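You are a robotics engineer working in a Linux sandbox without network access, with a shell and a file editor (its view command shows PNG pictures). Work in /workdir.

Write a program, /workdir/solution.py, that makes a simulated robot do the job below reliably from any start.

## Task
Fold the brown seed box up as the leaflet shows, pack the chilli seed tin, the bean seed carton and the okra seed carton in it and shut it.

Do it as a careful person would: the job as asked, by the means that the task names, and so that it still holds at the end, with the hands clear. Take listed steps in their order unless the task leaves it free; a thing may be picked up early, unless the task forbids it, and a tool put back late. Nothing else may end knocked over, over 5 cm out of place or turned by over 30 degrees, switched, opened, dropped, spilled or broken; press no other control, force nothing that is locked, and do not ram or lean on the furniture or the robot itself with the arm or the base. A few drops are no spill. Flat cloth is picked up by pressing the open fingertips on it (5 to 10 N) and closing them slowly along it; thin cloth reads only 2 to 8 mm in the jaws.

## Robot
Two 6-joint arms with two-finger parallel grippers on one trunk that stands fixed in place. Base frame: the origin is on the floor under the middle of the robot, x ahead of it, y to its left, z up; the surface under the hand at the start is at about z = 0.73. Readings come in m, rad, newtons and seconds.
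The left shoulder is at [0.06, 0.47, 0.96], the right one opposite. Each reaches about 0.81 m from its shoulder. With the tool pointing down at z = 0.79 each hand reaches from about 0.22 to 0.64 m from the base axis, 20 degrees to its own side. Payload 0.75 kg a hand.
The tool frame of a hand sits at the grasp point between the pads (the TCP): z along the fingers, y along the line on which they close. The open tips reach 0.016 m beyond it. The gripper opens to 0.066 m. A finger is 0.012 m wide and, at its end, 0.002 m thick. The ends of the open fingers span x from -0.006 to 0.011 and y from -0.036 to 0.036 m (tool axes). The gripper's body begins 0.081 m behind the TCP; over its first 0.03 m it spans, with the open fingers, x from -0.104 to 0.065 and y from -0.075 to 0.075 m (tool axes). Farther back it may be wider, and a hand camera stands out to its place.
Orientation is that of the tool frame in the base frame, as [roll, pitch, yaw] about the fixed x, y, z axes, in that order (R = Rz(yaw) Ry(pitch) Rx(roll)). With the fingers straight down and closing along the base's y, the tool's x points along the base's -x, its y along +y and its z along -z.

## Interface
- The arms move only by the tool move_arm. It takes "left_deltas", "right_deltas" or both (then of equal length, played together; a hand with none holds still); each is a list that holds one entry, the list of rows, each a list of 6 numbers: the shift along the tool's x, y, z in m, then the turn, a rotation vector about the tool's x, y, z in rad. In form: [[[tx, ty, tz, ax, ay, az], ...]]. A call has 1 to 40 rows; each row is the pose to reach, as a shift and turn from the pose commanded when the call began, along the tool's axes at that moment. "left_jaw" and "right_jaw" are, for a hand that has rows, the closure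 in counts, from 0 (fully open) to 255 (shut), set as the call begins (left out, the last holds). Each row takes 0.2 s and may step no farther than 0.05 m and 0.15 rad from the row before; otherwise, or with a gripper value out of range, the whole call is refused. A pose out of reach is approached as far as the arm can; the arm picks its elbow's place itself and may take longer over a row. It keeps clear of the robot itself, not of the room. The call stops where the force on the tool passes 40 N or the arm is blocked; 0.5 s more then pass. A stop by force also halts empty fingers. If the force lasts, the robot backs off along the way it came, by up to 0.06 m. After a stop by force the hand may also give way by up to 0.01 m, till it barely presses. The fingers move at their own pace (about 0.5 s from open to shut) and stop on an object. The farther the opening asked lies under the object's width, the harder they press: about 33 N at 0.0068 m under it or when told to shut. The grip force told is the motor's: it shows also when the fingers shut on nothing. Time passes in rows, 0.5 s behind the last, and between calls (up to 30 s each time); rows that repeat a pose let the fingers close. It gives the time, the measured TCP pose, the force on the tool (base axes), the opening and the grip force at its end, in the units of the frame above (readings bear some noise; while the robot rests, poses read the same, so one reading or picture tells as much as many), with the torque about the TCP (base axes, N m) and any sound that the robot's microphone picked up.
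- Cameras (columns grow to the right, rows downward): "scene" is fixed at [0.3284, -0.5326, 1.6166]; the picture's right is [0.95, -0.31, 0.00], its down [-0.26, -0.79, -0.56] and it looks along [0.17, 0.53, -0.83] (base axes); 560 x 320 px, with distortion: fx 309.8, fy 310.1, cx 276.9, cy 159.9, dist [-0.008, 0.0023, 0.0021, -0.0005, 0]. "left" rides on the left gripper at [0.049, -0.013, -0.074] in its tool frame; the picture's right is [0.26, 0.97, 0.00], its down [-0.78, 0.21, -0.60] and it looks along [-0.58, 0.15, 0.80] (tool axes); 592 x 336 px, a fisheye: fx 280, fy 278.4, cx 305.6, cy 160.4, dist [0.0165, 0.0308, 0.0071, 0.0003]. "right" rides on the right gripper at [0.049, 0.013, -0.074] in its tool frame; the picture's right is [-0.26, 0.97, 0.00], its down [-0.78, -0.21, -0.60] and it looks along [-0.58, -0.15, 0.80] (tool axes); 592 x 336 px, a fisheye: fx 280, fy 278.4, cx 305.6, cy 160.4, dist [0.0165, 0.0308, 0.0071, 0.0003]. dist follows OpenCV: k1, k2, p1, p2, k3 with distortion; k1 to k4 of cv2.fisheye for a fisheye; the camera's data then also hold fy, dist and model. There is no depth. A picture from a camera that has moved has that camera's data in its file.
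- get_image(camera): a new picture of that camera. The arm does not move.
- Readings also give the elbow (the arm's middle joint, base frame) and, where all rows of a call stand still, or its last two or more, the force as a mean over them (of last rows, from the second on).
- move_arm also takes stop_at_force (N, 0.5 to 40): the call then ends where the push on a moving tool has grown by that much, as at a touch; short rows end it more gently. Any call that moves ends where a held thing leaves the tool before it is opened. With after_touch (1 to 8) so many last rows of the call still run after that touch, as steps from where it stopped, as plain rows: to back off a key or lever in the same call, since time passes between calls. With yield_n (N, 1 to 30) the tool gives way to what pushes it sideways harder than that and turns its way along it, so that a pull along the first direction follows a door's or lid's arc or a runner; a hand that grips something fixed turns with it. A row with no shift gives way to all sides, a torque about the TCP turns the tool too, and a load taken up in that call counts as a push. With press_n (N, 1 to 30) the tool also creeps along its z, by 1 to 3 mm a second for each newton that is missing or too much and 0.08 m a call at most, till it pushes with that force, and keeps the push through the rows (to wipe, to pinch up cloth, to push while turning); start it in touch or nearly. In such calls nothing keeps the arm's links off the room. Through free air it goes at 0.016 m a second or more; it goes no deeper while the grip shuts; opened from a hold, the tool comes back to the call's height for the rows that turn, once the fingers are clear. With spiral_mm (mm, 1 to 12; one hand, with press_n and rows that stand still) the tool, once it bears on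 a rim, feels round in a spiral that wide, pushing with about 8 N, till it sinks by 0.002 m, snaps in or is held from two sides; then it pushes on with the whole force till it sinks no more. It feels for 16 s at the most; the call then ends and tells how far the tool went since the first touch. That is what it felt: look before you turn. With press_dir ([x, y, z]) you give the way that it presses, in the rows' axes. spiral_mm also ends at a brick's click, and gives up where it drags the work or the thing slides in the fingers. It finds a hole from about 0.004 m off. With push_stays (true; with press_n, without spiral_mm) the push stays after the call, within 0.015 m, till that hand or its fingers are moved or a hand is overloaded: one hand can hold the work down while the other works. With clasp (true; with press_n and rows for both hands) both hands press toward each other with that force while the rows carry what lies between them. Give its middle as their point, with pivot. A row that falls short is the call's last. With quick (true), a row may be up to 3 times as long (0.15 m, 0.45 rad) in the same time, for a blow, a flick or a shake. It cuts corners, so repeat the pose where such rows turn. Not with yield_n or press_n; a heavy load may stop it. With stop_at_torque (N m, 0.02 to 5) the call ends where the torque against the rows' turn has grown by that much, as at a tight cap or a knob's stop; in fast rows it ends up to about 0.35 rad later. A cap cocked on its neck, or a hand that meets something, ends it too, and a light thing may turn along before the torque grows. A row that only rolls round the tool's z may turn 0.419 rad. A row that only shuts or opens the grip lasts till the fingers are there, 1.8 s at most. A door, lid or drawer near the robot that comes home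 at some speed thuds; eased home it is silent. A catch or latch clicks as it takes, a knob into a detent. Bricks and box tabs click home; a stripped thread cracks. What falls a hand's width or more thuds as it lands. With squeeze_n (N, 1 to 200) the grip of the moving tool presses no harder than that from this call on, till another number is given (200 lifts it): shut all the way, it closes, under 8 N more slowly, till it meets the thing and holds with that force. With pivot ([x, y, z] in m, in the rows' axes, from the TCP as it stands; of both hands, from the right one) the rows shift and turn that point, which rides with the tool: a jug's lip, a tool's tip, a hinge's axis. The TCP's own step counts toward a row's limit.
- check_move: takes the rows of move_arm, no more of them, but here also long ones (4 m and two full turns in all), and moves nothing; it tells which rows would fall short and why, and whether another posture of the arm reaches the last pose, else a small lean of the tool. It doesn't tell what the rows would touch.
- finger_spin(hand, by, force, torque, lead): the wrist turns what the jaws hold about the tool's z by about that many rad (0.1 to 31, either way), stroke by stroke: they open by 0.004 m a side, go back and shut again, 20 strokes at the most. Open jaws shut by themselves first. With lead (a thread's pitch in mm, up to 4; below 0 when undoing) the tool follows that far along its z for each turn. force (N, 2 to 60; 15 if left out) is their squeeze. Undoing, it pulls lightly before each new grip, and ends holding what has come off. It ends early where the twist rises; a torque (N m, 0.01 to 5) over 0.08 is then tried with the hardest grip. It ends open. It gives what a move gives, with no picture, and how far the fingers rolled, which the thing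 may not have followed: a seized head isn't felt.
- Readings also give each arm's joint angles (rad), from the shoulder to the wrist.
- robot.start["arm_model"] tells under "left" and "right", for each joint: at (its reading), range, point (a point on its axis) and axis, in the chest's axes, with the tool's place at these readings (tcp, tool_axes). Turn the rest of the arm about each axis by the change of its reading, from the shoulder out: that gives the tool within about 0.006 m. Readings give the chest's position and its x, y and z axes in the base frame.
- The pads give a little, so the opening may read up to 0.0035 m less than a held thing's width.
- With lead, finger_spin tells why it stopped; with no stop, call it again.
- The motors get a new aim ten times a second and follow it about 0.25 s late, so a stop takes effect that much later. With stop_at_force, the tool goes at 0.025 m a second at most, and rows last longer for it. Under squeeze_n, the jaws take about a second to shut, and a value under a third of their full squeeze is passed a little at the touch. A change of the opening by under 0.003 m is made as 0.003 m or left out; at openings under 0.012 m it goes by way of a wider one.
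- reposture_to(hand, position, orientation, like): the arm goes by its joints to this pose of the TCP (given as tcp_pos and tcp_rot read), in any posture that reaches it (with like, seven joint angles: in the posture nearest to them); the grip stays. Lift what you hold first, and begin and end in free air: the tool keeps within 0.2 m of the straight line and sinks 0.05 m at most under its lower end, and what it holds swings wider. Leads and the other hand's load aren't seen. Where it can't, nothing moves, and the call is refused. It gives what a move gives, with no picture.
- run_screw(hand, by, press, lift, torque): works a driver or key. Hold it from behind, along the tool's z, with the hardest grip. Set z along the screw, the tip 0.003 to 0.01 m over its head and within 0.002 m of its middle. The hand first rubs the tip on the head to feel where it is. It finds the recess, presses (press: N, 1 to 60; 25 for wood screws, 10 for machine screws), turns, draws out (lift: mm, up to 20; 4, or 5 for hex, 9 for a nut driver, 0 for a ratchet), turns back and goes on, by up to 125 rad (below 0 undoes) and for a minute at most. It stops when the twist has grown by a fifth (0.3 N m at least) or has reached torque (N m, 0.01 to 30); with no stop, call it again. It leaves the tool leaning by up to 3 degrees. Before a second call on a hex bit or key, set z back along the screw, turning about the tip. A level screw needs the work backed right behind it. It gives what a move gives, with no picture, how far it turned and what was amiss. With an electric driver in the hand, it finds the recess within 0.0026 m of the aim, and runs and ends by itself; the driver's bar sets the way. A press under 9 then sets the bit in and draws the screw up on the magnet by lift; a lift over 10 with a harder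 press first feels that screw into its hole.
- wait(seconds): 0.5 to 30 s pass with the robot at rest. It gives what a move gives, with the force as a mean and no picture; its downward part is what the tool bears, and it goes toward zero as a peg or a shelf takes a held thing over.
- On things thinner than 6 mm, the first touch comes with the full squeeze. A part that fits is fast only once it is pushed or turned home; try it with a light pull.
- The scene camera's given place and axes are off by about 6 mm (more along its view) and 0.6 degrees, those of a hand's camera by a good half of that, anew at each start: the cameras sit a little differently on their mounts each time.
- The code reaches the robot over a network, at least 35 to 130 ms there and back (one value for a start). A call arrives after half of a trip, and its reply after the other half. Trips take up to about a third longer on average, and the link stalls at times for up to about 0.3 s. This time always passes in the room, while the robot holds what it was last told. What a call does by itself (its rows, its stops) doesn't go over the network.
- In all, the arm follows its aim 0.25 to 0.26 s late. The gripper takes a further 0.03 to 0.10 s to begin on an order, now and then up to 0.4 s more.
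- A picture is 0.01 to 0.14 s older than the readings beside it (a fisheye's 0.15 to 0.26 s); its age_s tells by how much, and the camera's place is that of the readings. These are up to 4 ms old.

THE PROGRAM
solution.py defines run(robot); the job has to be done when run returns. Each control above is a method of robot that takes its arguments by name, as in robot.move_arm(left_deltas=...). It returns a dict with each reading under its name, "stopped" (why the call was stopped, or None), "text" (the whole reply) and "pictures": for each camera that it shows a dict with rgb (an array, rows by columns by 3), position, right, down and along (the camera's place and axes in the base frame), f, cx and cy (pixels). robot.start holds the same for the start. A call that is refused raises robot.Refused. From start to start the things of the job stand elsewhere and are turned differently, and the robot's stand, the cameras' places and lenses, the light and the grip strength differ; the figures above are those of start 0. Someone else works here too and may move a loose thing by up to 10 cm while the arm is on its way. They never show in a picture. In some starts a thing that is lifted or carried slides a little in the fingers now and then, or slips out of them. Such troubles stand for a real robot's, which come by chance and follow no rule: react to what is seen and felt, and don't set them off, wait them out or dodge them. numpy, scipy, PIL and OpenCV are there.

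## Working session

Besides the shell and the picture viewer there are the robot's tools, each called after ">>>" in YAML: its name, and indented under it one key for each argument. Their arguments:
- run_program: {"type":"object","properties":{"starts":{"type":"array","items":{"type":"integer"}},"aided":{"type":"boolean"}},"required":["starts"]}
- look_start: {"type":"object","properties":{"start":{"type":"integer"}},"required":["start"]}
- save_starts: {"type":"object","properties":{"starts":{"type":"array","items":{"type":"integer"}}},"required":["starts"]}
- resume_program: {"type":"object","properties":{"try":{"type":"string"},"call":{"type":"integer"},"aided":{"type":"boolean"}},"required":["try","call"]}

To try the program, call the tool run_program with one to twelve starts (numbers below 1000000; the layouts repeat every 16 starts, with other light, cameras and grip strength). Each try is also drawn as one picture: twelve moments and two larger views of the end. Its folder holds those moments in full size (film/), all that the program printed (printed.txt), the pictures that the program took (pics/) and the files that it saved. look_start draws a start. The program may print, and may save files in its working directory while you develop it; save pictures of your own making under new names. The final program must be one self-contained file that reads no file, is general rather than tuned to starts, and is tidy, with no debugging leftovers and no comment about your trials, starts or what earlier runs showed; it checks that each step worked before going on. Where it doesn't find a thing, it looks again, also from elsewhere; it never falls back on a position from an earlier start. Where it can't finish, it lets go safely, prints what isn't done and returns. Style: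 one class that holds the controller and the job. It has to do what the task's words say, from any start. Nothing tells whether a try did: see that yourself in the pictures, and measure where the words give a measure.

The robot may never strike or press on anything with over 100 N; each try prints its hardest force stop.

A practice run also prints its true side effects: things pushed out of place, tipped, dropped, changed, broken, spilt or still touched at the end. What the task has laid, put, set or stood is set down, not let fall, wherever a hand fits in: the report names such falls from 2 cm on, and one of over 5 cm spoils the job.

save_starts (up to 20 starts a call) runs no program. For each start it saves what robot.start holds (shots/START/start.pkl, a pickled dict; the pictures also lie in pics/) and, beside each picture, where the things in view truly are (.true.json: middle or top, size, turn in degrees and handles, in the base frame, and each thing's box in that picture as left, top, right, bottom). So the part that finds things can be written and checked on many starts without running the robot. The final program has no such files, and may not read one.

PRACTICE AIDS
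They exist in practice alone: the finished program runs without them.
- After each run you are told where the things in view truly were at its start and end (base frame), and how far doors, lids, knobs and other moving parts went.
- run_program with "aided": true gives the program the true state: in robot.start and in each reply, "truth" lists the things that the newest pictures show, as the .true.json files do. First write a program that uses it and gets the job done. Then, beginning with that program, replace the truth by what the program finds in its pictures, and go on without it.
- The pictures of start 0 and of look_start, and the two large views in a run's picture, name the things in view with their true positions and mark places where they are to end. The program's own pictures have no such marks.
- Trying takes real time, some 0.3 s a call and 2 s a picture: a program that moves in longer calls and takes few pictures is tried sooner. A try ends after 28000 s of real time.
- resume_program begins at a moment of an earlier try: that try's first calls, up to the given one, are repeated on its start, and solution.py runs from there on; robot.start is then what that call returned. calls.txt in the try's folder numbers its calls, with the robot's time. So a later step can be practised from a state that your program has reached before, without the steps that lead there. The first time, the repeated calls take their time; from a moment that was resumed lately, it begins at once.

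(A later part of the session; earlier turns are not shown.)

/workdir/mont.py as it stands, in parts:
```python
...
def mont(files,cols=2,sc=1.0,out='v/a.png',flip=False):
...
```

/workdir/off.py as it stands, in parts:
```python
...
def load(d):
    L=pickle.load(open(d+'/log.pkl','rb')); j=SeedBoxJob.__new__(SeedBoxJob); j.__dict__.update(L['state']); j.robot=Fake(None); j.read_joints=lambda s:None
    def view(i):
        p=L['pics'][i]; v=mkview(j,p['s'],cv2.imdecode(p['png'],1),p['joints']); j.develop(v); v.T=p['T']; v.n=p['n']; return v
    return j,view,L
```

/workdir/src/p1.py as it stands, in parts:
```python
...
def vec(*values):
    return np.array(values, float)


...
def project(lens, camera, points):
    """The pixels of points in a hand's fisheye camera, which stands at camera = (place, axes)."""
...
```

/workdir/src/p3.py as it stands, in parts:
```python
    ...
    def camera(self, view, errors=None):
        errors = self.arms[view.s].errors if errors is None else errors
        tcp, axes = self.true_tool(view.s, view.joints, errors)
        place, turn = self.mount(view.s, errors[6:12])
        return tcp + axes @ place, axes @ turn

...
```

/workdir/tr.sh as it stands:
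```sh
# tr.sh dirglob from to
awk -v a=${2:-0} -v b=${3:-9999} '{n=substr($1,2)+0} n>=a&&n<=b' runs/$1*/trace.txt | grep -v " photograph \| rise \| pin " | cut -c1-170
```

>>> run_program:
  starts: [320,323,327,329]
  aided: true

```text
start 320: the program ran to its end; ended at 1183 s after 479 calls; force stops 5, the hardest at 53 N; side effects: none; picture: runs/072_start320/film.png
truly, at the start (base frame, m): brown seed box middle [0.479, 0.034, 0.731], turned 168.0 degrees; brown seed box inside top [0.479, 0.033, 0.733], turned 168.0 degrees; bean seed carton middle [0.403, -0.334, 0.74], turned -70.0 degrees; okra seed carton middle [0.498, -0.309, 0.74], turned -76.0 degrees; brown seed box lid flap middle [0.422, -0.232, 0.731], turned to -0.0 degrees (shut 90.0, open 0.0); brown seed box lid middle [0.44, -0.148, 0.731], turned to -0.0 degrees (shut 90.0, open 0.0); brown seed box left lid wing middle [0.542, -0.173, 0.731], turned to 0.0 degrees (shut 90.0, open 0.0); brown seed box right side middle [0.366, 0.059, 0.731], turned to 0.0 degrees (shut 90.0, open 0.0); brown seed box right lid wing middle [0.337, -0.128, 0.731], turned to 0.0 degrees (shut 90.0, open 0.0); brown seed box right front ear middle [0.387, 0.154, 0.731], turned to -0.0 degrees (shut 90.0, open 0.0); brown seed box back wall middle [0.459, -0.059, 0.731], turned to -0.0 degrees (shut 90.0, open 0.0); brown seed box right back ear middle [0.346, -0.034, 0.731], turned to 0.0 degrees (shut 90.0, open 0.0); brown seed box front wall middle [0.499, 0.128, 0.731], turned to -0.0 degrees (shut 90.0, open 0.0); brown seed box left back ear middle [0.572, -0.083, 0.731], turned to 0.0 degrees (shut 90.0, open 0.0); brown seed box wall top middle [0.505, 0.155, 0.731],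 turned to -0.0 degrees (shut 90.0, open 0.0); brown seed box inner wall middle [0.511, 0.181, 0.731], turned to 0.0 degrees (shut 90.0, open 0.0)
truly, at the end (base frame, m): brown seed box middle [0.453, 0.163, 0.731], turned 180.0 degrees; chilli seed tin middle [0.486, 0.129, 0.743], turned -178.0 degrees; brown seed box inside top [0.453, 0.161, 0.733], turned 180.0 degrees; bean seed carton middle [0.415, 0.164, 0.743], turned -91.0 degrees; okra seed carton middle [0.497, 0.181, 0.743], turned 167.0 degrees; brown seed box lid flap middle [0.453, 0.039, 0.897], turned to 73.2 degrees (shut 90.0, open 0.0); brown seed box lid middle [0.453, 0.037, 0.823], turned to 44.5 degrees (shut 90.0, open 0.0); brown seed box right lid wing middle [0.366, 0.054, 0.83], turned to 90.6 degrees (shut 90.0, open 0.0); brown seed box wall top middle [0.453, 0.231, 0.78], turned to 78.9 degrees (shut 90.0, open 0.0); brown seed box left lid wing middle [0.54, 0.054, 0.83], turned to 87.9 degrees (shut 90.0, open 0.0); brown seed box inner wall middle [0.453, 0.227, 0.757], turned to 100.0 degrees (shut 90.0, open 0.0); brown seed box front wall middle [0.453, 0.234, 0.756], turned to 89.5 degrees (shut 90.0, open 0.0); brown seed box right front ear middle [0.39, 0.231, 0.756], turned to 89.6 degrees (shut 90.0, open 0.0); brown seed box left side middle [0.544, 0.163, 0.756], turned to 90.1 degrees (shut 90.0, open 0.0); brown seed box right back ear middle [0.388, 0.092, 0.756], turned to 85.2 degrees (shut 90.0, open 0.0); brown seed box right side middle [0.361, 0.163, 0.756], turned to 89.8 degrees (shut 90.0, open 0.0)
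truly, parts that move: brown seed box lid flap turns from 90 (shut) to 0 (open) degrees: -0 at the start, -0 to 126.1 on the way, 73.2 at the end; brown seed box lid turns from 90 (shut) to 0 (open) degrees: -0 at the start, -0.1 to 80.6 on the way, 44.5 at the end; brown seed box left lid wing turns from 90 (shut) to 0 (open) degrees: 0 at the start, 0 to 156.1 on the way, 87.9 at the end; brown seed box right side turns from 90 (shut) to 0 (open) degrees: 0 at the start, 0 to 148.8 on the way, 89.8 at the end; brown seed box right lid wing turns from 90 (shut) to 0 (open) degrees: 0 at the start, 0 to 157.4 on the way, 90.6 at the end; brown seed box right front ear turns from 90 (shut) to 0 (open) degrees: -0 at the start, -30.1 to 148.4 on the way, 89.6 at the end; brown seed box back wall turns from 90 (shut) to 0 (open) degrees: -0 at the start, -2.4 to 66.4 on the way, 43.6 at the end; brown seed box right back ear turns from 90 (shut) to 0 (open) degrees: 0 at the start, -30.7 to 147.3 on the way, 85.2 at the end

start 323: the program ran to its end; ended at 1260 s after 599 calls; force stops 5, the hardest at 61 N; side effects: none; picture: runs/072_start323/film.png
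truly, at the start (base frame, m): brown seed box middle [0.348, 0.059, 0.731], turned -46.0 degrees; chilli seed tin middle [0.336, 0.298, 0.74], turned -112.0 degrees; brown seed box inside top [0.349, 0.06, 0.733], turned -46.0 degrees; bean seed carton middle [0.29, -0.266, 0.74], turned -103.0 degrees; okra seed carton middle [0.384, -0.312, 0.74], turned -104.0 degrees; brown seed box right front ear middle [0.358, -0.092, 0.731], turned to -0.0 degrees (shut 90.0, open 0.0); brown seed box left side middle [0.267, 0.142, 0.731], turned to 0.0 degrees (shut 90.0, open 0.0); brown seed box left back ear middle [0.336, 0.208, 0.731], turned to 0.0 degrees (shut 90.0, open 0.0); brown seed box back wall middle [0.416, 0.126, 0.731], turned to -0.0 degrees (shut 90.0, open 0.0); brown seed box right side middle [0.428, -0.024, 0.731], turned to 0.0 degrees (shut 90.0, open 0.0); brown seed box front wall middle [0.279, -0.008, 0.731], turned to -0.0 degrees (shut 90.0, open 0.0); brown seed box left front ear middle [0.197, 0.074, 0.731], turned to -0.0 degrees (shut 90.0, open 0.0); brown seed box inner wall middle [0.24, -0.045, 0.731], turned to 0.0 degrees (shut 90.0, open 0.0); brown seed box wall top middle [0.259, -0.027, 0.731], turned to -0.0 degrees (shut 90.0, open 0.0); brown seed box left lid wing middle [0.41, 0.266, 0.731], turned to 0.0 degrees (shut 90.0, open 0.0); brown seed box lid middle [0.481, 0.189, 0.731], turned to -0.0 degrees (shut 90.0, open 0.0)
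truly, at the end (base frame, m): brown seed box middle [0.353, 0.024, 0.731], turned -100.0 degrees; chilli seed tin middle [0.336, 0.298, 0.74], turned -112.0 degrees; brown seed box inside top [0.355, 0.023, 0.733], turned -100.0 degrees; bean seed carton middle [0.29, -0.266, 0.74], turned -103.0 degrees; okra seed carton middle [0.342, 0.073, 0.743], turned -90.0 degrees; brown seed box left side middle [0.369, 0.114, 0.756], turned to 90.1 degrees (shut 90.0, open 0.0); brown seed box left lid wing middle [0.515, 0.086, 0.819], turned to 83.4 degrees (shut 90.0, open 0.0); brown seed box right lid wing middle [0.484, -0.088, 0.819], turned to 87.8 degrees (shut 90.0, open 0.0); brown seed box right side middle [0.338, -0.067, 0.756], turned to 89.6 degrees (shut 90.0, open 0.0); brown seed box left back ear middle [0.434, 0.075, 0.755], turned to 85.1 degrees (shut 90.0, open 0.0); brown seed box right back ear middle [0.412, -0.052, 0.756], turned to 84.7 degrees (shut 90.0, open 0.0); brown seed box wall top middle [0.286, 0.035, 0.78], turned to 80.8 degrees (shut 90.0, open 0.0); brown seed box inner wall middle [0.289, 0.035, 0.757], turned to 98.3 degrees (shut 90.0, open 0.0); brown seed box front wall middle [0.282, 0.036, 0.756], turned to 89.5 degrees (shut 90.0, open 0.0); brown seed box lid flap middle [0.553, -0.011, 0.871], turned to 52.1 degrees (shut 90.0, open 0.0); brown seed box lid middle [0.51, -0.004, 0.804], turned to 14.2 degrees (shut 90.0, open 0.0)
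truly, parts that move: brown seed box right front ear turns from 90 (shut) to 0 (open) degrees: -0 at the start, -32.1 to 148.3 on the way, 89.6 at the end; brown seed box left side turns from 90 (shut) to 0 (open) degrees: 0 at the start, 0 to 150.4 on the way, 90.1 at the end; brown seed box left back ear turns from 90 (shut) to 0 (open) degrees: 0 at the start, -37.7 to 146.6 on the way, 85.1 at the end; brown seed box back wall turns from 90 (shut) to 0 (open) degrees: -0 at the start, -2.7 to 70.5 on the way, 31.5 at the end; brown seed box right side turns from 90 (shut) to 0 (open) degrees: 0 at the start, 0 to 149.2 on the way, 89.6 at the end; brown seed box front wall turns from 90 (shut) to 0 (open) degrees: -0 at the start, -0.3 to 90.2 on the way, 89.5 at the end; brown seed box left front ear turns from 90 (shut) to 0 (open) degrees: -0 at the start, -37.1 to 148.5 on the way, 89.6 at the end; brown seed box inner wall turns from 90 (shut) to 0 (open) degrees: 0 at the start, 0 to 109.1 on the way, 98.3 at the end

start 327: the program ran to its end; ended at 1132 s after 464 calls; force stops 4, the hardest at 40 N; side effects: none; picture: runs/072_start327/film.png
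truly, at the start (base frame, m): brown seed box middle [0.357, 0.065, 0.731], turned -161.0 degrees; chilli seed tin middle [0.34, 0.349, 0.74], turned -95.0 degrees; brown seed box inside top [0.357, 0.064, 0.733], turned -161.0 degrees; bean seed carton middle [0.326, -0.299, 0.74], turned -108.0 degrees; okra seed carton middle [0.411, -0.292, 0.74], turned -90.0 degrees; brown seed box left front ear middle [0.434, 0.195, 0.731], turned to -0.0 degrees (shut 90.0, open 0.0); brown seed box front wall middle [0.325, 0.156, 0.731], turned to -0.0 degrees (shut 90.0, open 0.0); brown seed box left side middle [0.466, 0.103, 0.731], turned to 0.0 degrees (shut 90.0, open 0.0); brown seed box wall top middle [0.316, 0.182, 0.731], turned to -0.0 degrees (shut 90.0, open 0.0); brown seed box inner wall middle [0.307, 0.207, 0.731], turned to 0.0 degrees (shut 90.0, open 0.0); brown seed box left back ear middle [0.497, 0.013, 0.731], turned to 0.0 degrees (shut 90.0, open 0.0); brown seed box back wall middle [0.388, -0.025, 0.731], turned to -0.0 degrees (shut 90.0, open 0.0); brown seed box right front ear middle [0.216, 0.12, 0.731], turned to -0.0 degrees (shut 90.0, open 0.0); brown seed box right side middle [0.247, 0.028, 0.731], turned to 0.0 degrees (shut 90.0, open 0.0); brown seed box right lid wing middle [0.319, -0.148, 0.731], turned to 0.0 degrees (shut 90.0, open 0.0); brown seed box lid flap middle [0.446, -0.192, 0.731], turned to -0.0 degrees (shut 90.0, open 0.0)
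truly, at the end (base frame, m): brown seed box middle [0.438, 0.183, 0.731], turned 173.0 degrees; chilli seed tin middle [0.468, 0.142, 0.743], turned -179.0 degrees; brown seed box inside top [0.438, 0.181, 0.733], turned 173.0 degrees; bean seed carton middle [0.402, 0.19, 0.743], turned 83.0 degrees; okra seed carton middle [0.485, 0.195, 0.743], turned 169.0 degrees; brown seed box lid flap middle [0.424, 0.061, 0.897], turned to 72.5 degrees (shut 90.0, open 0.0); brown seed box lid middle [0.424, 0.058, 0.823], turned to 45.1 degrees (shut 90.0, open 0.0); brown seed box wall top middle [0.446, 0.251, 0.78], turned to 80.5 degrees (shut 90.0, open 0.0); brown seed box right lid wing middle [0.337, 0.085, 0.829], turned to 81.8 degrees (shut 90.0, open 0.0); brown seed box left lid wing middle [0.512, 0.065, 0.829], turned to 91.0 degrees (shut 90.0, open 0.0); brown seed box inner wall middle [0.446, 0.247, 0.757], turned to 98.6 degrees (shut 90.0, open 0.0); brown seed box front wall middle [0.447, 0.254, 0.756], turned to 89.5 degrees (shut 90.0, open 0.0); brown seed box left side middle [0.529, 0.172, 0.756], turned to 89.9 degrees (shut 90.0, open 0.0); brown seed box right side middle [0.347, 0.193, 0.756], turned to 88.7 degrees (shut 90.0, open 0.0); brown seed box left back ear middle [0.495, 0.105, 0.755], turned to 85.3 degrees (shut 90.0, open 0.0); brown seed box right back ear middle [0.366, 0.12, 0.756], turned to 84.8 degrees (shut 90.0, open 0.0)
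truly, parts that move: brown seed box left front ear turns from 90 (shut) to 0 (open) degrees: -0 at the start, -31.9 to 148 on the way, 89.6 at the end; brown seed box front wall turns from 90 (shut) to 0 (open) degrees: -0 at the start, -0 to 90.2 on the way, 89.5 at the end; brown seed box left side turns from 90 (shut) to 0 (open) degrees: 0 at the start, 0 to 149.2 on the way, 89.9 at the end; brown seed box wall top turns from 90 (shut) to 0 (open) degrees: -0 at the start, -1.3 to 97.7 on the way, 80.5 at the end; brown seed box inner wall turns from 90 (shut) to 0 (open) degrees: 0 at the start, 0 to 110.1 on the way, 98.6 at the end; brown seed box left back ear turns from 90 (shut) to 0 (open) degrees: 0 at the start, -32.4 to 147.4 on the way, 85.3 at the end; brown seed box back wall turns from 90 (shut) to 0 (open) degrees: -0 at the start, -3 to 65.7 on the way, 41.6 at the end; brown seed box right front ear turns from 90 (shut) to 0 (open) degrees: -0 at the start, -30.9 to 147.9 on the way, 89.6 at the end

start 329: the program ran to its end; ended at 1045 s after 406 calls; force stops 0; side effects: none; picture: runs/072_start329/film.png
truly, at the start (base frame, m): brown seed box middle [0.408, 0.04, 0.731], turned -168.0 degrees; chilli seed tin middle [0.451, 0.321, 0.74], turned -93.0 degrees; brown seed box inside top [0.409, 0.038, 0.733], turned -168.0 degrees; bean seed carton middle [0.419, -0.319, 0.74], turned -98.0 degrees; okra seed carton middle [0.512, -0.312, 0.74], turned -92.0 degrees; brown seed box front wall middle [0.389, 0.133, 0.731], turned to -0.0 degrees (shut 90.0, open 0.0); brown seed box right front ear middle [0.276, 0.112, 0.731], turned to -0.0 degrees (shut 90.0, open 0.0); brown seed box right side middle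 [0.295, 0.016, 0.731], turned to 0.0 degrees (shut 90.0, open 0.0); brown seed box wall top middle [0.384, 0.16, 0.731], turned to -0.0 degrees (shut 90.0, open 0.0); brown seed box inner wall middle [0.378, 0.187, 0.731], turned to 0.0 degrees (shut 90.0, open 0.0); brown seed box right lid wing middle [0.343, -0.167, 0.731], turned to 0.0 degrees (shut 90.0, open 0.0); brown seed box right back ear middle [0.314, -0.077, 0.731], turned to 0.0 degrees (shut 90.0, open 0.0); brown seed box back wall middle [0.428, -0.054, 0.731], turned to -0.0 degrees (shut 90.0, open 0.0); brown seed box lid middle [0.446, -0.143, 0.731], turned to -0.0 degrees (shut 90.0, open 0.0); brown seed box left front ear middle [0.502, 0.158, 0.731], turned to -0.0 degrees (shut 90.0, open 0.0); brown seed box left side middle [0.522, 0.063, 0.731], turned to 0.0 degrees (shut 90.0, open 0.0)
truly, at the end (base frame, m): brown seed box wall top middle [0.391, 0.145, 0.78], turned to 79.5 degrees (shut 90.0, open 0.0); brown seed box back wall middle [0.386, 0.003, 0.756], turned to 87.5 degrees (shut 90.0, open 0.0); brown seed box front wall middle [0.391, 0.148, 0.756], turned to 89.5 degrees (shut 90.0, open 0.0); brown seed box inner wall middle [0.39, 0.141, 0.757], turned to 99.6 degrees (shut 90.0, open 0.0); brown seed box lid flap middle [0.39, 0.136, 0.756], turned to 85.1 degrees (shut 90.0, open 0.0); brown seed box lid middle [0.388, 0.069, 0.777], turned to 94.4 degrees (shut 90.0, open 0.0); brown seed box right lid wing middle [0.3, 0.074, 0.759], turned to 87.8 degrees (shut 90.0, open 0.0); brown seed box left side middle [0.48, 0.073, 0.756], turned to 89.8 degrees (shut 90.0, open 0.0); brown seed box right side middle [0.297, 0.079, 0.756], turned to 89.7 degrees (shut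 90.0, open 0.0)
truly, parts that move: brown seed box front wall turns from 90 (shut) to 0 (open) degrees: -0 at the start, -0 to 90.3 on the way, 89.5 at the end; brown seed box right front ear turns from 90 (shut) to 0 (open) degrees: -0 at the start, -31.2 to 148.4 on the way, 89.6 at the end; brown seed box right side turns from 90 (shut) to 0 (open) degrees: 0 at the start, 0 to 149 on the way, 89.7 at the end; brown seed box wall top turns from 90 (shut) to 0 (open) degrees: -0 at the start, -0 to 94.3 on the way, 79.5 at the end; brown seed box inner wall turns from 90 (shut) to 0 (open) degrees: 0 at the start, 0 to 110.4 on the way, 99.6 at the end; brown seed box right lid wing turns from 90 (shut) to 0 (open) degrees: 0 at the start, 0 to 155.6 on the way, 87.8 at the end; brown seed box right back ear turns from 90 (shut) to 0 (open) degrees: 0 at the start, -31.8 to 147 on the way, 89.4 at the end; brown seed box back wall turns from 90 (shut) to 0 (open) degrees: -0 at the start, -3 to 90.5 on the way, 87.5 at the end
```

```bash
cd /workdir; cat runs/072_start320/out.txt | cut -c1-200
```

```text
STEP 0 finding the things #0 t=0
  cal q0.98 #18 [476.1  36.3 168.1] err [-2.9  2.3  0.1]
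  -> 0.9771186440677966 #18 [476.1  36.3 168.1] err [-2.9  2.3  0.1]
STEP 1 laying the blank out #18 t=18
  look0 q0.98 #28 [397.3  62.4 220.9] err [-3.7  2.4 -0.1]
  look1 q0.99 #38 [382.   50.5 250.9] err [-4.   1.5 -0.1]
  cal q0.88 #56 [382.3  50.  250.8] err [-3.7  1.  -0.2]
STEP 2 folding the sides #56 t=89
  look2 q0.91 #69 [383.2  49.3 250.3] err [-3.8  1.3  0.3] ls=15(16)
  look3 q0.96 #79 [382.7  48.4 250.4] err [-3.3  1.4  0.4] ls=53(54)
  look4 q0.89 #88 [385.    8.  -72.1] err [-3.   1.  -0.1]
  look5 q0.90 #101 [385.4   7.9 -71.4] err [-3.6 -0.1  0.6] rs=12(14)
  look6 q0.95 #111 [385.2   8.5 -71.5] err [-3.8  0.5  0.5] rs=51(53)
  look7 q0.98 #120 [ 381.8   28.1 -104.6] err [-3.2  1.1  0.4] ls=50(51)
  look8 q0.80 #129 [ 382.6   27.6 -104.5] err [-3.4  0.6  0.5] ls=88(89) lfe=-16(-15) lbe=-14(-15) rs=88(89) rfe=-15(-14) rbe=-13(-14)
STEP 3 folding the ears #129 t=278
  look9 q0.89 #143 [ 380.2   26.1 -104.3] err [-2.8  1.1 -0.3] rfe=87(86)
  look10 q0.89 #157 [ 380.    30.1 -105. ] err [-3.   1.1 -0. ] lfe=88(86)
  look11 q0.89 #171 [ 380.6   29.4 -105. ] err [-3.4  0.4 -0. ] rbe=85(85)
  look12 q0.90 #185 [ 380.4   29.2 -105. ] err [-3.6  1.2 -0. ] lbe=85(86)
STEP 4 folding the front wall #185 t=424
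Letting go, as a move was cut short: stopped in row 6 (left hand): the force on the tool passed its limit at 53 N (the readings are from after the stop); the commanded pose is now the measured one.
  look13 q0.90 #195 [ 380.1   29.2 -104.3] err [-2.9  0.2 -0.3] ls=84(84)
  look14 q0.91 #213 [ 381.2   28.  -103.2] err [-2.8  1.  -0.2] fw=45(45)
STEP 5 locking the inner wall #213 t=490
  look15 q0.93 #228 [ 381.1   27.4 -103.2] err [-1.9  0.4 -0.2] wt=50(50)
  NOTE #243 ['heard: click, click']
  look16 q0.84 #248 [ 378.4   24.9 -102.5] err [-2.6  0.9  0.5] fw=90(89) wt=82(82) iw=98(96) ls=90(90) rfe=90(90)
STEP 6 folding the flap and the wings #248 t=584
  look17 q0.93 #257 [ 335.5   87.2 -111.7] err [-2.5  1.2  0.3]
  look18 q0.98 #272 [ 335.8   87.9 -111.8] err [-3.2  0.9  0.2] l=13(13)
  look19 q0.97 #284 [ 334.1   90.  -111.9] err [-2.9  1.   0.1] f=51(52)
  look20 q0.91 #295 [ 333.1   92.5 -112.3] err [-3.9  0.5 -0.3] l=11(11) rw=90(91)
  look21 q0.91 #304 [ 331.2   71.9 -101.7] err [-2.8  0.9  0.3]
  look22 q0.94 #315 [ 327.1   65.8 -102.1] err [-2.9  0.8 -0.1] lw=90(90)
STEP 7 folding the back wall #315 t=777
  look23 q0.95 #324 [ 362.2   22.2 -101.4] err [-2.8  1.2  0.6]
  look24 q0.94 #338 [ 358.5   23.4 -100.9] err [-2.5  1.4  0.1] bw=33 l=16 rbe=87(85)
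STEP 8 packing the okra seed carton #338 t=845
  look25 q0.93 #360 [ 355.9   23.4 -101. ] err [-3.1  0.4  0. ] lbe=87(85)
STEP 9 packing the bean seed carton #360 t=885
Letting go, as a move was cut short: stopped in row 5 (right hand): the held thing left the tool; the commanded pose is now the measured one.
  look26 q0.93 #373 [ 355.7   23.4 -100.8] err [-3.3  0.4  0.2]
  look27 q0.92 #388 [ 355.5   23.8 -100.9] err [-2.5  0.8  0.1] bw=30
STEP 10 packing the chilli seed tin #388 t=946
  look28 q0.91 #403 [ 355.4   23.6 -101. ] err [-2.6  0.6  0. ] f=48(52)
STEP 11 shutting the box #403 t=974
  look29 q0.81 #412 [ 392.7   79.1 -182. ] err [-3.3  0.1  0. ] l=18(17) rbe=85(85)
Letting go, as a move was cut short: stopped in row 22 (right hand): the force on the tool passed its limit at 40 N (the readings are from after the stop); the commanded pose is now the measured one.
  look30 q0.72 #424 [ 404.4   84.8 -181. ] err [-2.6  0.8  0. ] l=48(43)! f=59(68)!
  look31 q0.83 #433 [ 399.2  158.1 -191.1] err [-3.8 -1.9 -0.1] bw=35(32) l=44(42) f=61(68)! rbe=87
Letting go, as a move was cut short: stopped in row 22 (right hand): the force on the tool passed its limit at 40 N (the readings are from after the stop); the commanded pose is now the measured one.
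  look32 q0.88 #445 [ 405.7  164.2 -190.2] err [-4.3 -2.8 -0.2] bw=37(33) f=66(72)! lbe=90
  look33 q0.81 #454 [ 431.1  155.4 -182.1] err [-2.9 -3.6 -0.1] bw=37(32)! f=65(72)! rbe=90(85)!
Letting go, as a move was cut short: stopped in row 23 (right hand): the force on the tool passed its limit at 40 N (the readings are from after the stop); the commanded pose is now the measured one.
  look34 q0.84 #466 [ 439.6  156.8 -181.3] err [-3.4 -4.2 -0.3] f=66(73)! rbe=92(85)!
Letting go, as a move was cut short: stopped in row 23 (right hand): the force on the tool passed its limit at 40 N (the readings are from after the stop); the commanded pose is now the measured one.
  look35 q0.86 #478 [ 449.5  159.  -179.9] err [-3.5 -4.   0.1] f=66(73)! lbe=93 rbe=92(85)! rw=93(91)
Gave up, as shutting the lid did not work. Not done: shutting the box.
END 479 1183.1 fw=90 wt=79 iw=100 bw=44 l=44 f=73 ls=90 lfe=90 lbe=86 lw=88 rs=90 rfe=90 rbe=85 rw=91
```

```bash
cd /workdir && for k in 323 327 329; do echo == $k; grep -v "  look" runs/072_start$k/out.txt | cut -c1-200; done
```

```text
== 323
STEP 0 finding the things #0 t=0
  cal q0.87 #18 [341.5  52.9 313.8] err [-6.5 -6.1 -0.2]
  -> 0.8708644610458911 #18 [341.5  52.9 313.8] err [-6.5 -6.1 -0.2]
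STEP 1 laying the blank out #18 t=17
Letting go, as a move was cut short: stopped in row 23 (right hand): the force on the tool passed its limit at 40 N (the readings are from after the stop); the commanded pose is now the measured one.
  cal q0.90 #56 [384.9  50.4 254.5] err [-7.1  1.4 -0.5]
STEP 2 folding the sides #56 t=84
STEP 3 folding the ears #138 t=313
STEP 4 folding the front wall #194 t=458
Letting go, as a move was cut short: stopped in row 6 (left hand): the force on the tool passed its limit at 61 N (the readings are from after the stop); the commanded pose is now the measured one.
Letting go, as a move was cut short: stopped in row 6 (left hand): the force on the tool passed its limit at 40 N (the readings are from after the stop); the commanded pose is now the measured one.
STEP 5 locking the inner wall #232 t=544
  NOTE #266 ['heard: click, click']
STEP 6 folding the flap and the wings #271 t=642
STEP 7 folding the back wall #338 t=834
STEP 8 packing the okra seed carton #361 t=901
Letting go, as the okra seed carton is not in the fingers.
Letting go, as the okra seed carton is not in the fingers.
Letting go, as the okra seed carton is not in the fingers.
Letting go, as a move was cut short: stopped in row 9 (left hand): the force on the tool passed its limit at 40 N (the readings are from after the stop); the commanded pose is now the measured one.
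Letting go, as a move was cut short: stopped in row 9 (left hand): the force on the tool passed its limit at 40 N (the readings are from after the stop); the commanded pose is now the measured one.
Gave up, as packing the okra seed carton did not work. Not done: packing the okra seed carton, packing the bean seed carton, packing the chilli seed tin, shutting the box.
END 599 1260.3 fw=90 wt=81 iw=98 bw=32 l=14 f=52 ls=90 lfe=90 lbe=85 lw=83 rs=90 rfe=90 rbe=85 rw=88
== 327
STEP 0 finding the things #0 t=0
  cal q0.92 #18 [354.4  70.7 199.1] err [-2.6  5.7  0.1]
  -> 0.9211428571428572 #18 [354.4  70.7 199.1] err [-2.6  5.7  0.1]
STEP 1 laying the blank out #18 t=17
  cal q0.93 #56 [387.5  40.7 251.4] err [-0.5  1.7  0.4]
STEP 2 folding the sides #56 t=82
STEP 3 folding the ears #129 t=270
STEP 4 folding the front wall #185 t=416
STEP 5 locking the inner wall #203 t=462
  NOTE #235 ['heard: click, click']
STEP 6 folding the flap and the wings #240 t=557
STEP 7 folding the back wall #307 t=750
STEP 8 packing the okra seed carton #330 t=817
STEP 9 packing the bean seed carton #345 t=846
Letting go, as the bean seed carton is not in the fingers.
STEP 10 packing the chilli seed tin #381 t=912
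STEP 11 shutting the box #396 t=941
Letting go, as a move was cut short: stopped in row 14 (right hand): the force on the tool passed its limit at 40 N (the readings are from after the stop); the commanded pose is now the measured one.
Letting go, as a move was cut short: stopped in row 22 (right hand): the force on the tool passed its limit at 40 N (the readings are from after the stop); the commanded pose is now the measured one.
Letting go, as a move was cut short: stopped in row 25 (right hand): the force on the tool passed its limit at 40 N (the readings are from after the stop); the commanded pose is now the measured one.
Letting go, as a move was cut short: stopped in row 25 (right hand): the force on the tool passed its limit at 40 N (the readings are from after the stop); the commanded pose is now the measured one.
Gave up, as shutting the lid did not work. Not done: shutting the box.
END 464 1132.1 fw=90 wt=80 iw=99 bw=42 l=45 f=72 ls=90 lfe=90 lbe=86 lw=91 rs=89 rfe=90 rbe=85 rw=82
== 329
STEP 0 finding the things #0 t=0
  cal q0.99 #18 [412.4  46.  192. ] err [ 4.4  6.  -0. ]
  -> 0.9891732283464567 #18 [412.4  46.  192. ] err [ 4.4  6.  -0. ]
STEP 1 laying the blank out #18 t=18
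  cal q0.93 #56 [382.1  45.5 252.6] err [3.1 5.5 0.6]
STEP 2 folding the sides #56 t=88
STEP 3 folding the ears #129 t=282
STEP 4 folding the front wall #185 t=432
STEP 5 locking the inner wall #203 t=479
  NOTE #233 ['heard: click, click']
STEP 6 folding the flap and the wings #238 t=575
STEP 7 folding the back wall #305 t=772
STEP 8 packing the okra seed carton #328 t=841
STEP 9 packing the bean seed carton #343 t=873
STEP 10 packing the chilli seed tin #362 t=926
STEP 11 shutting the box #377 t=955
The box is folded, packed and shut.
END 406 1044.9 fw=90 wt=80 iw=100 bw=88 l=94 f=85 ls=90 lfe=90 lbe=89 lw=88 rs=90 rfe=90 rbe=89 rw=88
```

```bash
cd /workdir && sh tr.sh 072_start320 186 200; echo; sh tr.sh 072_start320 403 424; echo; sh tr.sh 072_start329 385 406; echo;  sh tr.sh 072_start327 404 425
```

```text
#186 raise_front | l -129,-146,92 e -1,1,1 F 3,9,-6 w30 | box 0,4,0 t0 
#187 raise_front | r -51,-71,88 e 1,-2,-0 F 19,-3,2 w26 | box 0,4,0 t0 
#188 raise_front | r -52,-70,29 e -0,-1,1 F -1,0,4 w26 | l -95,-147,19 e 0,-1,-2 F -4,-4,5 w30 | box 0,4,0 t0 
#189 raise_front | r -52,-70,29 e -0,-1,1 F 2,0,4 w2 | box 0,4,0 t0 
#190 raise_front | r -49,-71,36 e 3,-2,-7 F 1,-0,-8 w2 | box 3,2,1 t1 
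#191 raise_front | l -77,-144,10 e -8,3,-2 F -5,-5,6 w30 | box 3,2,1 t2 ls=85
#196 raise_front | l -129,-147,93 e -1,-0,2 F 4,8,-7 w30 | box -1,3,0 t0 
#197 raise_front | r -53,-72,90 e -1,-3,2 F 19,-4,1 w25 | box -1,3,0 t0 
#198 raise_front | r -54,-71,29 e -2,-2,1 F -4,2,4 w25 | l -95,-148,19 e 1,-2,-2 F -3,-6,6 w30 | box -1,3,0 t0 
#199 raise_front | r -54,-71,28 e -2,-2,0 F 2,-1,4 w2 | box -1,3,0 t0 
#200 raise_front | r -51,-71,39 e 1,-2,-4 F -11,3,-7 w2 | box 2,2,0 t2 ls=82

#403 sight chil pic91 [397.  46.] 4 m0.2 err [-3. -2.] 0
#403 sight okra pic91 [347.  74.] 66 m0.8 err [-2.  5.] 0
#404 grip_wall | l -11,-67,100 e -0,1,0 F 1,2,4 w32 | r 267,56,202 e -1,-0,2 F -10,10,0 w0 | box 0,3,-0 t0 
#405 grip_wall | l -2,-68,25 e 1,0,0 F -8,-7,3 w32 | box 0,3,-0 t0 
#406 grip_wall | l -1,-68,26 e 2,0,1 F -7,-6,4 w8 | box 1,4,-0 t0 bw=30
#407 drag | l -1,-68,29 e 2,-0,0 F 4,4,-9 w8 | box -0,4,-0 t0 
#408 drag | l -130,16,25 e -0,1,0 F -7,-12,5 w8 | box -62,29,-81 t0 
#409 withdraw | l -12,-69,100 e -1,-1,0 F 0,-0,-7 w30 | box -6,1,0 t0 wt=80
#413 close_lid | r 22,329,201 e 1,-1,1 F -10,-9,1 w0 | box -3,-0,-0 t0 
#414 close_lid | l 0,-101,88 e 0,-1,-2 F -2,1,4 w66 | r 0,291,127 e 0,1,-3 F -1,-1,4 w0 | box -3,-0,-0 t0 
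#415 close_lid | l 0,-90,29 e 0,-0,-1 F 7,-4,6 w66 | r 1,251,57 e 1,1,-2 F 8,4,6 w0 | box -3,-0,-0 t0 
#416 close_lid | l -0,-78,29 e -0,-1,-1 F 8,-6,6 w66 | box -3,1,-0 t0 
#417 close_lid | r 1,209,100 e 1,-1,4 F 1,2,-8 w0 | box -2,2,-0 t0 
#418 close_lid | r 1,177,134 e 1,-0,3 F 0,2,-8 w0 | box -2,2,-0 t0 bw=39 l=19
#419 close_lid | r 1,136,145 e 1,-1,4 F 2,3,-5 w33 | box -2,2,-0 t0 bw=53 l=26
#420 close_lid | r -12,56,98 e -12,8,43 F 0,1,1 w66 | box -13,-7,1 t0 bw=33 l=81 f=126 lbe=98 rbe=100
#424 sight okra pic95 [449.  98.] 166 m1.7 err [-3. -4.] 0

#387 close_lid | r 22,330,200 e 0,1,-0 F -11,-8,-0 w0 | box 4,4,-0 t0 
#388 close_lid | l -1,-101,89 e -1,-1,-1 F -2,1,5 w66 | r 1,290,128 e 1,0,-2 F -1,-1,4 w0 | box 4,4,-0 t0 
#389 close_lid | l 0,-90,29 e 0,-0,-1 F 8,-4,5 w66 | r -0,249,58 e -0,-0,-1 F 6,3,7 w0 | box 4,4,-0 t0 
#390 close_lid | l -0,-77,30 e -0,-0,-0 F 8,-6,6 w66 | box 4,6,-0 t0 
#391 close_lid | r 1,209,99 e 1,-2,3 F 0,1,-8 w0 | box 4,6,-0 t0 
#392 close_lid | r 1,176,135 e 1,-1,3 F 2,2,-9 w0 | box 4,7,-0 t0 l=17
#393 close_lid | r 1,136,143 e 1,-1,2 F 1,2,-5 w33 | box 4,7,-0 t0 l=23
#394 close_lid | r 1,47,58 e 1,-1,3 F 8,13,10 w66 | box 4,7,-0 t0 bw=90 l=63 lbe=90 rbe=90
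#395 close_lid | l -0,-77,103 e -0,-1,-0 F 1,-1,-7 w66 | box 4,7,-0 t0 rw=88
#397 close_lid | l 2,-64,56 e 2,1,0 F -1,-2,4 w66 | r 1,46,41 e 1,0,-3 F 6,13,6 w66 | box 4,6,-0 t0 bw=87 l=86 f=91
#398 close_lid | l 0,-58,90 e 0,-0,-0 F 10,-8,2 w66 | box 4,5,-1 t0 
#399 close_lid | l 4,-60,46 e 4,-2,-7 F -4,1,11 w66 | r 1,41,44 e 1,-4,3 F 9,13,2 w66 | box 4,2,-0 t0 l=94 f=85
#401 close_lid | r 0,150,150 e 0,-0,0 F -10,-11,-4 w66 | box 4,2,-0 t0 
#406 sight okra pic87 none
#406 sight bean pic87 none
#406 sight chil pic87 none

#406 close_lid | r 23,327,200 e 1,-1,0 F -11,-8,1 w0 | box -0,1,-1 t0 
#407 close_lid | l -1,-99,89 e -1,1,-1 F -2,2,4 w66 | r 1,291,128 e 1,1,-2 F -2,-0,5 w0 | box -0,1,-1 t0 
#408 close_lid | l -1,-91,30 e -1,-1,-0 F 9,-5,5 w66 | r 0,251,59 e 0,1,-0 F 7,2,6 w0 | box -0,1,-1 t0 
#409 close_lid | l 1,-78,28 e 1,-1,-2 F 7,-5,5 w66 | box -0,1,-1 t0 
#410 close_lid | r 0,209,100 e 0,-2,3 F 1,1,-8 w0 | box -0,1,0 t0 
#411 close_lid | r -0,175,134 e -0,-2,2 F -0,1,-8 w0 | box -0,1,0 t0 l=20
#412 close_lid | r -0,135,144 e -0,-2,3 F 1,1,-6 w33 | box -0,1,0 t0 l=26
#413 close_lid | r -21,67,133 e -21,19,78 F -6,-6,2 w66 | box -6,-9,2 t0 bw=38 l=74 f=55 rw=82
#418 sight okra pic93 [441. 100.] 176 m1.7 err [ 1. -4.] 0
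#419 grip_wall | l -9,-69,96 e 2,-1,-4 F 10,-9,1 w32 | r 38,336,200 e 1,2,0 F -10,-7,-0 w0 | box -0,1,-0 t0 
#420 grip_wall | l -1,-68,24 e 2,0,-1 F -3,3,5 w32 | box -0,1,-0 t0 
#421 grip_wall | l -1,-68,23 e 2,0,-2 F -0,-1,7 w8 | box -0,3,-0 t0 
#422 drag | l -0,-69,25 e 3,-1,-4 F -7,6,-8 w8 | box 1,1,-0 t0 
#423 drag | l -35,-143,24 e 1,-1,-1 F -3,4,3 w8 | box -21,-74,-11 t0 
#424 withdraw | l -13,-68,98 e -2,0,-2 F 2,0,-7 w31 | box -1,2,0 t0 
```

```bash
cd /workdir && sh tr.sh 072_start323 361 470
```

```text
#362 close_in | l -222,-33,201 e 1,1,1 F 6,15,1 w65 | r 268,55,201 e -1,-1,1 F -8,8,1 w65 | box 1,6,0 t0 
#364 sight okra pic78 none
#365 seek | l -223,-33,201 e 0,1,1 F 6,13,1 w65 | box 1,6,0 t0 
#367 sight okra pic79 none
#368 seek | l -223,-33,201 e -0,1,1 F 4,13,1 w65 | box 1,6,0 t0 
#370 sight okra pic80 none
#371 seek | l -223,-34,201 e -0,-0,1 F 5,13,0 w65 | box 1,6,0 t0 
#373 sight okra pic81 none
#374 seek | l -224,-34,201 e -1,-0,1 F 4,10,0 w65 | box 1,6,0 t0 
#376 sight okra pic82 none
#377 seek | l -224,-34,201 e -1,-0,1 F 4,11,2 w65 | box 1,6,0 t0 
#379 sight okra pic83 none
#380 seek | l -224,-34,201 e -1,-0,1 F 4,10,1 w65 | box 1,6,0 t0 
#382 sight okra pic84 none
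#383 seek | r 271,55,202 e 2,-1,2 F -6,10,0 w65 | box 1,6,0 t0 
#385 sight okra pic85 none
#386 seek | r 271,55,202 e 2,-1,2 F -4,6,-0 w65 | box 1,6,0 t0 
#388 sight okra pic86 [ 374. -306.] 60 m7.2 err [-10.   6.] -16
#390 sight okra pic87 [ 376. -313.] 90 m7.5 err [-8. -1.] 14
#391 transfer | r 329,81,32 e 1,-2,-2 F 1,1,4 w65 | box 1,6,0 t0 
#392 transfer | r 330,80,3 e 2,-3,-3 F 4,-5,4 w65 | box 1,6,0 t0 
#393 transfer | r 330,81,3 e 2,-2,-3 F 1,-2,4 w43 | box 1,6,0 t0 
#397 sight okra pic88 none
#398 seek | l -222,-34,200 e 1,-0,-0 F 5,14,1 w65 | box 1,6,0 t0 
#400 sight okra pic90 none
#401 seek | l -223,-34,199 e -0,-0,-1 F 4,9,-0 w65 | box 1,6,0 t0 
#403 sight okra pic91 none
#404 seek | l -223,-34,200 e -1,-0,-0 F 3,6,-2 w65 | box 1,6,0 t0 
#406 sight okra pic92 none
#407 seek | l -224,-34,200 e -1,-0,-0 F 3,5,-3 w65 | box 1,6,0 t0 
#409 sight okra pic93 none
#410 seek | l -224,-34,200 e -1,-0,0 F 2,5,-3 w65 | box 1,6,0 t0 
#412 sight okra pic94 none
#413 seek | l -224,-34,201 e -1,-0,1 F 1,5,-2 w65 | box 1,6,0 t0 
#415 sight okra pic95 none
#416 seek | r 270,54,201 e 1,-1,1 F -7,10,1 w66 | box 1,6,0 t0 
#418 sight okra pic96 none
#419 seek | r 270,54,201 e 1,-2,1 F -3,4,0 w66 | box 1,6,0 t0 
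#421 sight okra pic97 [ 370. -309.] 58 m8.1 err [-10.   3.] -18
#422 close_in | l -222,-32,200 e 1,2,0 F 4,14,0 w65 | r 270,54,202 e 1,-1,2 F -3,3,-1 w66 | box 1,6,0 t0 
#424 sight okra pic98 none
#425 seek | l -222,-33,200 e 1,1,0 F 4,12,-0 w65 | box 1,6,0 t0 
#427 sight okra pic99 none
#428 seek | l -222,-33,200 e 1,1,0 F 4,11,-1 w65 | box 1,6,0 t0 
#430 sight okra pic100 none
#431 seek | l -223,-34,200 e 0,0,0 F 5,12,0 w65 | box 1,6,0 t0 
#433 sight okra pic101 none
#434 seek | l -223,-35,200 e -0,-1,0 F 5,14,-0 w65 | box 1,6,0 t0 
#436 sight okra pic102 none
#437 seek | l -223,-35,200 e -0,-2,0 F 3,7,-2 w65 | box 1,6,0 t0 
#439 sight okra pic103 none
#440 seek | l -223,-35,201 e -0,-2,1 F 4,8,-0 w65 | box 1,6,0 t0 
#442 sight okra pic104 none
#443 seek | r 270,55,202 e 1,-1,2 F -7,10,-1 w66 | box 1,6,0 t0 
#445 sight okra pic105 [ 368. -306.] 60 m8.0 err [-12.   6.] -17
#447 sight okra pic106 [ 371. -313.] 93 m7.8 err [-9. -1.] 16
#448 transfer | r 328,76,31 e -1,-2,-3 F -2,3,5 w66 | box 1,6,0 t0 
#449 transfer | r 331,75,4 e 2,-4,-2 F 4,-7,6 w66 | box 1,6,0 t0 
#450 transfer | r 330,77,4 e 1,-1,-2 F 0,-2,3 w44 | box 1,6,0 t0 
#454 sight okra pic107 none
#455 seek | l -223,-34,201 e 0,-0,1 F 5,13,1 w65 | box 0,6,0 t0 
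#457 sight okra pic109 none
#458 seek | l -223,-33,201 e 0,0,1 F 4,12,1 w65 | box 0,6,0 t0 
#460 sight okra pic110 none
#461 seek | l -223,-34,201 e -0,-0,1 F 4,11,0 w65 | box 0,6,0 t0 
#463 sight okra pic111 none
#464 seek | l -223,-34,201 e -0,-0,1 F 3,5,-2 w65 | box 0,6,0 t0 
#466 sight okra pic112 none
#467 seek | l -223,-34,201 e -0,-0,1 F 4,6,-2 w65 | box 0,6,0 t0 
#469 sight okra pic113 none
#470 seek | l -224,-34,202 e -1,-0,2 F 3,6,-0 w65 | box 0,6,0 t0 
```

```bash
cd /workdir && cat mont.py; cat > t1.py <<'E'
from off import *
j,view,L=load('runs/072_start323')
ims=[]
for i in (78,79,86,87):
    v=view(i); ims.append(v.rgb[...,::-1].copy())
    t=v.T['okra seed carton']; p=project(j.arms[v.s].lens,j.camera(v),vec(*np.array(t['centre'][:2])*1e3,20)[None])[0]
    y=v.warmth-v.redness; hue=np.degrees(np.arctan2(y,v.redness)); viv=np.hypot(v.redness,y)
    r,c=int(p[1]),int(p[0]); sl=np.s_[max(r-40,0):r+40,max(c-40,0):c+40]; m=viv[sl]>.25
    print(i,p,np.percentile(hue[sl][m],(5,25,50,75,95)),np.percentile(viv[sl][m],(5,50,95)))
mont(ims,'v/a.png',2)
E
python3 t1.py
```

```text
import sys,glob,cv2,numpy as np
def mont(files,cols=2,sc=1.0,out='v/a.png',flip=False):
    ims=[]
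    for f in files:
        im=cv2.imread(f) if isinstance(f,str) else f
        if flip and isinstance(f,str) and 'scene' not in f: im=im[::-1,::-1].copy()
        im=cv2.resize(im,(int(592*sc),int(336*sc)),interpolation=cv2.INTER_CUBIC if sc>1 else cv2.INTER_AREA)
        if isinstance(f,str): cv2.putText(im,f.split('/')[-1][:-4],(5,16),0,0.55,(0,0,255),1)
        ims.append(im)
    while len(ims)%cols: ims.append(ims[0]*0)
    cv2.imwrite(out,np.vstack([np.hstack(ims[i:i+cols]) for i in range(0,len(ims),cols)]))
if __name__=='__main__':
    mont(sys.argv[3:],int(sys.argv[1]),float(sys.argv[2]),flip=True)
78 [307.36  79.06] [ 68.16  74.64  76.86  80.43 100.99] [0.26 0.53 0.77]
79 [289.75 100.73] [67.63 72.54 75.35 76.34 78.82] [0.29 0.6  0.75]
86 [205.2  227.62] [-134.37 -132.52 -129.15   48.35   90.86] [0.26 0.42 0.62]
87 [297.69 129.26] [ 77.14  91.22  96.29  98.53 101.54] [0.28 0.41 0.77]Traceback (most recent call last):
  File "/workdir/t1.py", line 10, in <module>
    mont(ims,'v/a.png',2)
    ~~~~^^^^^^^^^^^^^^^^^
  File "/workdir/mont.py", line 10, in mont
    while len(ims)%cols: ims.append(ims[0]*0)
          ~~~~~~~~^~~~~
TypeError: unsupported operand type(s) for %: 'int' and 'str'
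```

```bash
cd /workdir && sed -i "s|mont(ims,'v/a.png',2)|mont(ims)|" t1.py && python3 t1.py >/dev/null
```

```text
(no output)
```

View /workdir/v/a.png

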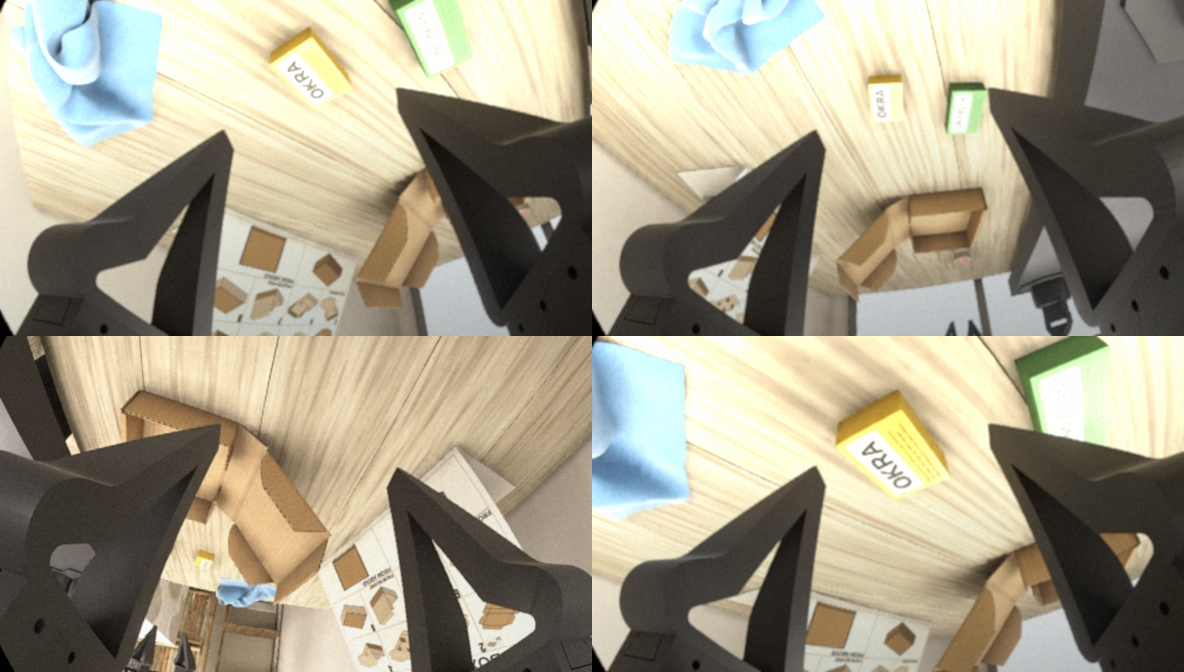

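```bash
cd /workdir && sh tr.sh 072_start320 201 202; for k in 323 327 329; do echo; grep raise_front runs/072_start$k/trace.txt | grep -A2 "w2 |" | grep -v "^--" | cut -c1-150; done; grep -n -A12 "^191\b" runs/072_start320/calls.txt | head -5 | cut -c1-600
```

```text
#201 raise_front | l -70,-147,11 e -1,-1,-1 F -8,-8,9 w30 | box 2,2,0 t2 
#202 raise_front | r -52,-71,31 e 0,-2,1 F 3,-1,6 w2 | box 2,2,0 t1 fw=3 ls=84

#198 raise_front | r -52,-70,25 e -0,-2,-3 F 3,0,5 w2 | box 0,6,0 t0 
#199 raise_front | r -50,-71,37 e 2,-3,-6 F 2,-1,-7 w2 | box 3,6,0 t2 ls=85
#200 raise_front | l -84,-144,11 e -16,2,-1 F -17,-11,14 w30 | box 3,6,0 t2 
#205 raise_front | l -129,-143,92 e -1,4,1 F 3,11,-6 w30 | box 0,6,-0 t0 
#208 raise_front | r -53,-69,27 e -1,-1,-1 F -10,2,6 w2 | box 0,6,-0 t0 lfe=88
#209 raise_front | r -48,-70,38 e 4,-2,-5 F 1,-1,-7 w2 | box 4,6,1 t2 ls=83 lfe=86
#210 raise_front | l -76,-148,11 e -7,-1,-1 F -2,2,2 w30 | box 4,7,1 t2 
#215 raise_front | l -130,-145,91 e -1,2,0 F 3,11,-7 w30 | box 1,6,0 t0 
#218 raise_front | r -52,-70,29 e 0,-1,1 F 15,-3,4 w2 | box 1,6,0 t0 
#219 raise_front | r -51,-70,40 e 1,-1,-3 F -9,3,-7 w2 | box 1,6,0 t2 ls=79
#220 raise_front | l -70,-148,11 e -1,-1,-1 F -5,-8,7 w30 | box 1,6,0 t2 
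#221 raise_front | r -51,-70,30 e 1,-1,0 F 5,-0,5 w2 | box 1,6,0 t1 fw=4 ls=81
#223 raise_front | r -1,-14,84 e -1,1,-1 F -17,6,-5 w0 | box 3,7,1 t1 
#226 raise_front | l -77,-66,75 e -1,2,-1 F -3,-16,3 w30 | box 4,7,1 t0 fw=82 wt=4 iw=3 lfe=88 rfe=89

#189 raise_front | r -51,-71,27 e 1,-1,-1 F 8,-1,5 w2 | box 2,-0,-0 t0 
#190 raise_front | r -49,-72,37 e 3,-2,-6 F -0,-0,-7 w2 | box 2,-1,1 t2 ls=85
#191 raise_front | l -70,-148,11 e -1,-1,-1 F -6,-8,5 w30 | box 2,-1,1 t2 
#192 raise_front | r -52,-71,30 e -0,-1,0 F 9,-2,5 w2 | box -0,-1,-0 t1 fw=4 ls=87
#194 raise_front | r -2,-14,83 e -2,1,-2 F -14,3,-5 w0 | box 0,1,-0 t2 
#197 raise_front | l -78,-65,75 e -2,3,-1 F -3,-14,4 w30 | box 2,-0,-0 t0 fw=81 wt=6 iw=4 lfe=89 rfe=89

#189 raise_front | r -53,-69,29 e -1,-1,1 F 2,-1,6 w2 | box 6,-2,-1 t0 lfe=88
#190 raise_front | r -50,-69,37 e 2,-2,-6 F -6,1,-7 w2 | box 8,-2,0 t2 ls=86 lfe=86
#191 raise_front | l -69,-147,11 e -1,-1,-2 F -5,-7,6 w30 | box 8,-2,0 t2 
#192 raise_front | r -52,-69,31 e -0,-1,1 F 5,-1,5 w2 | box 6,-2,0 t1 fw=4 ls=88
#194 raise_front | r -0,-15,82 e -0,-0,-3 F -18,6,-4 w0 | box 6,-2,0 t2 
#197 raise_front | l -78,-64,76 e -1,4,-0 F -3,-14,3 w30 | box 7,-1,0 t0 fw=81 wt=6 iw=4 lfe=89 rfe=89
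191:191 437.8 s move_arm
192-192 440.6 s move_arm
193-193 444.9 s move_arm
194-194 444.9 s get_image
195-195 445.0 s get_image
```

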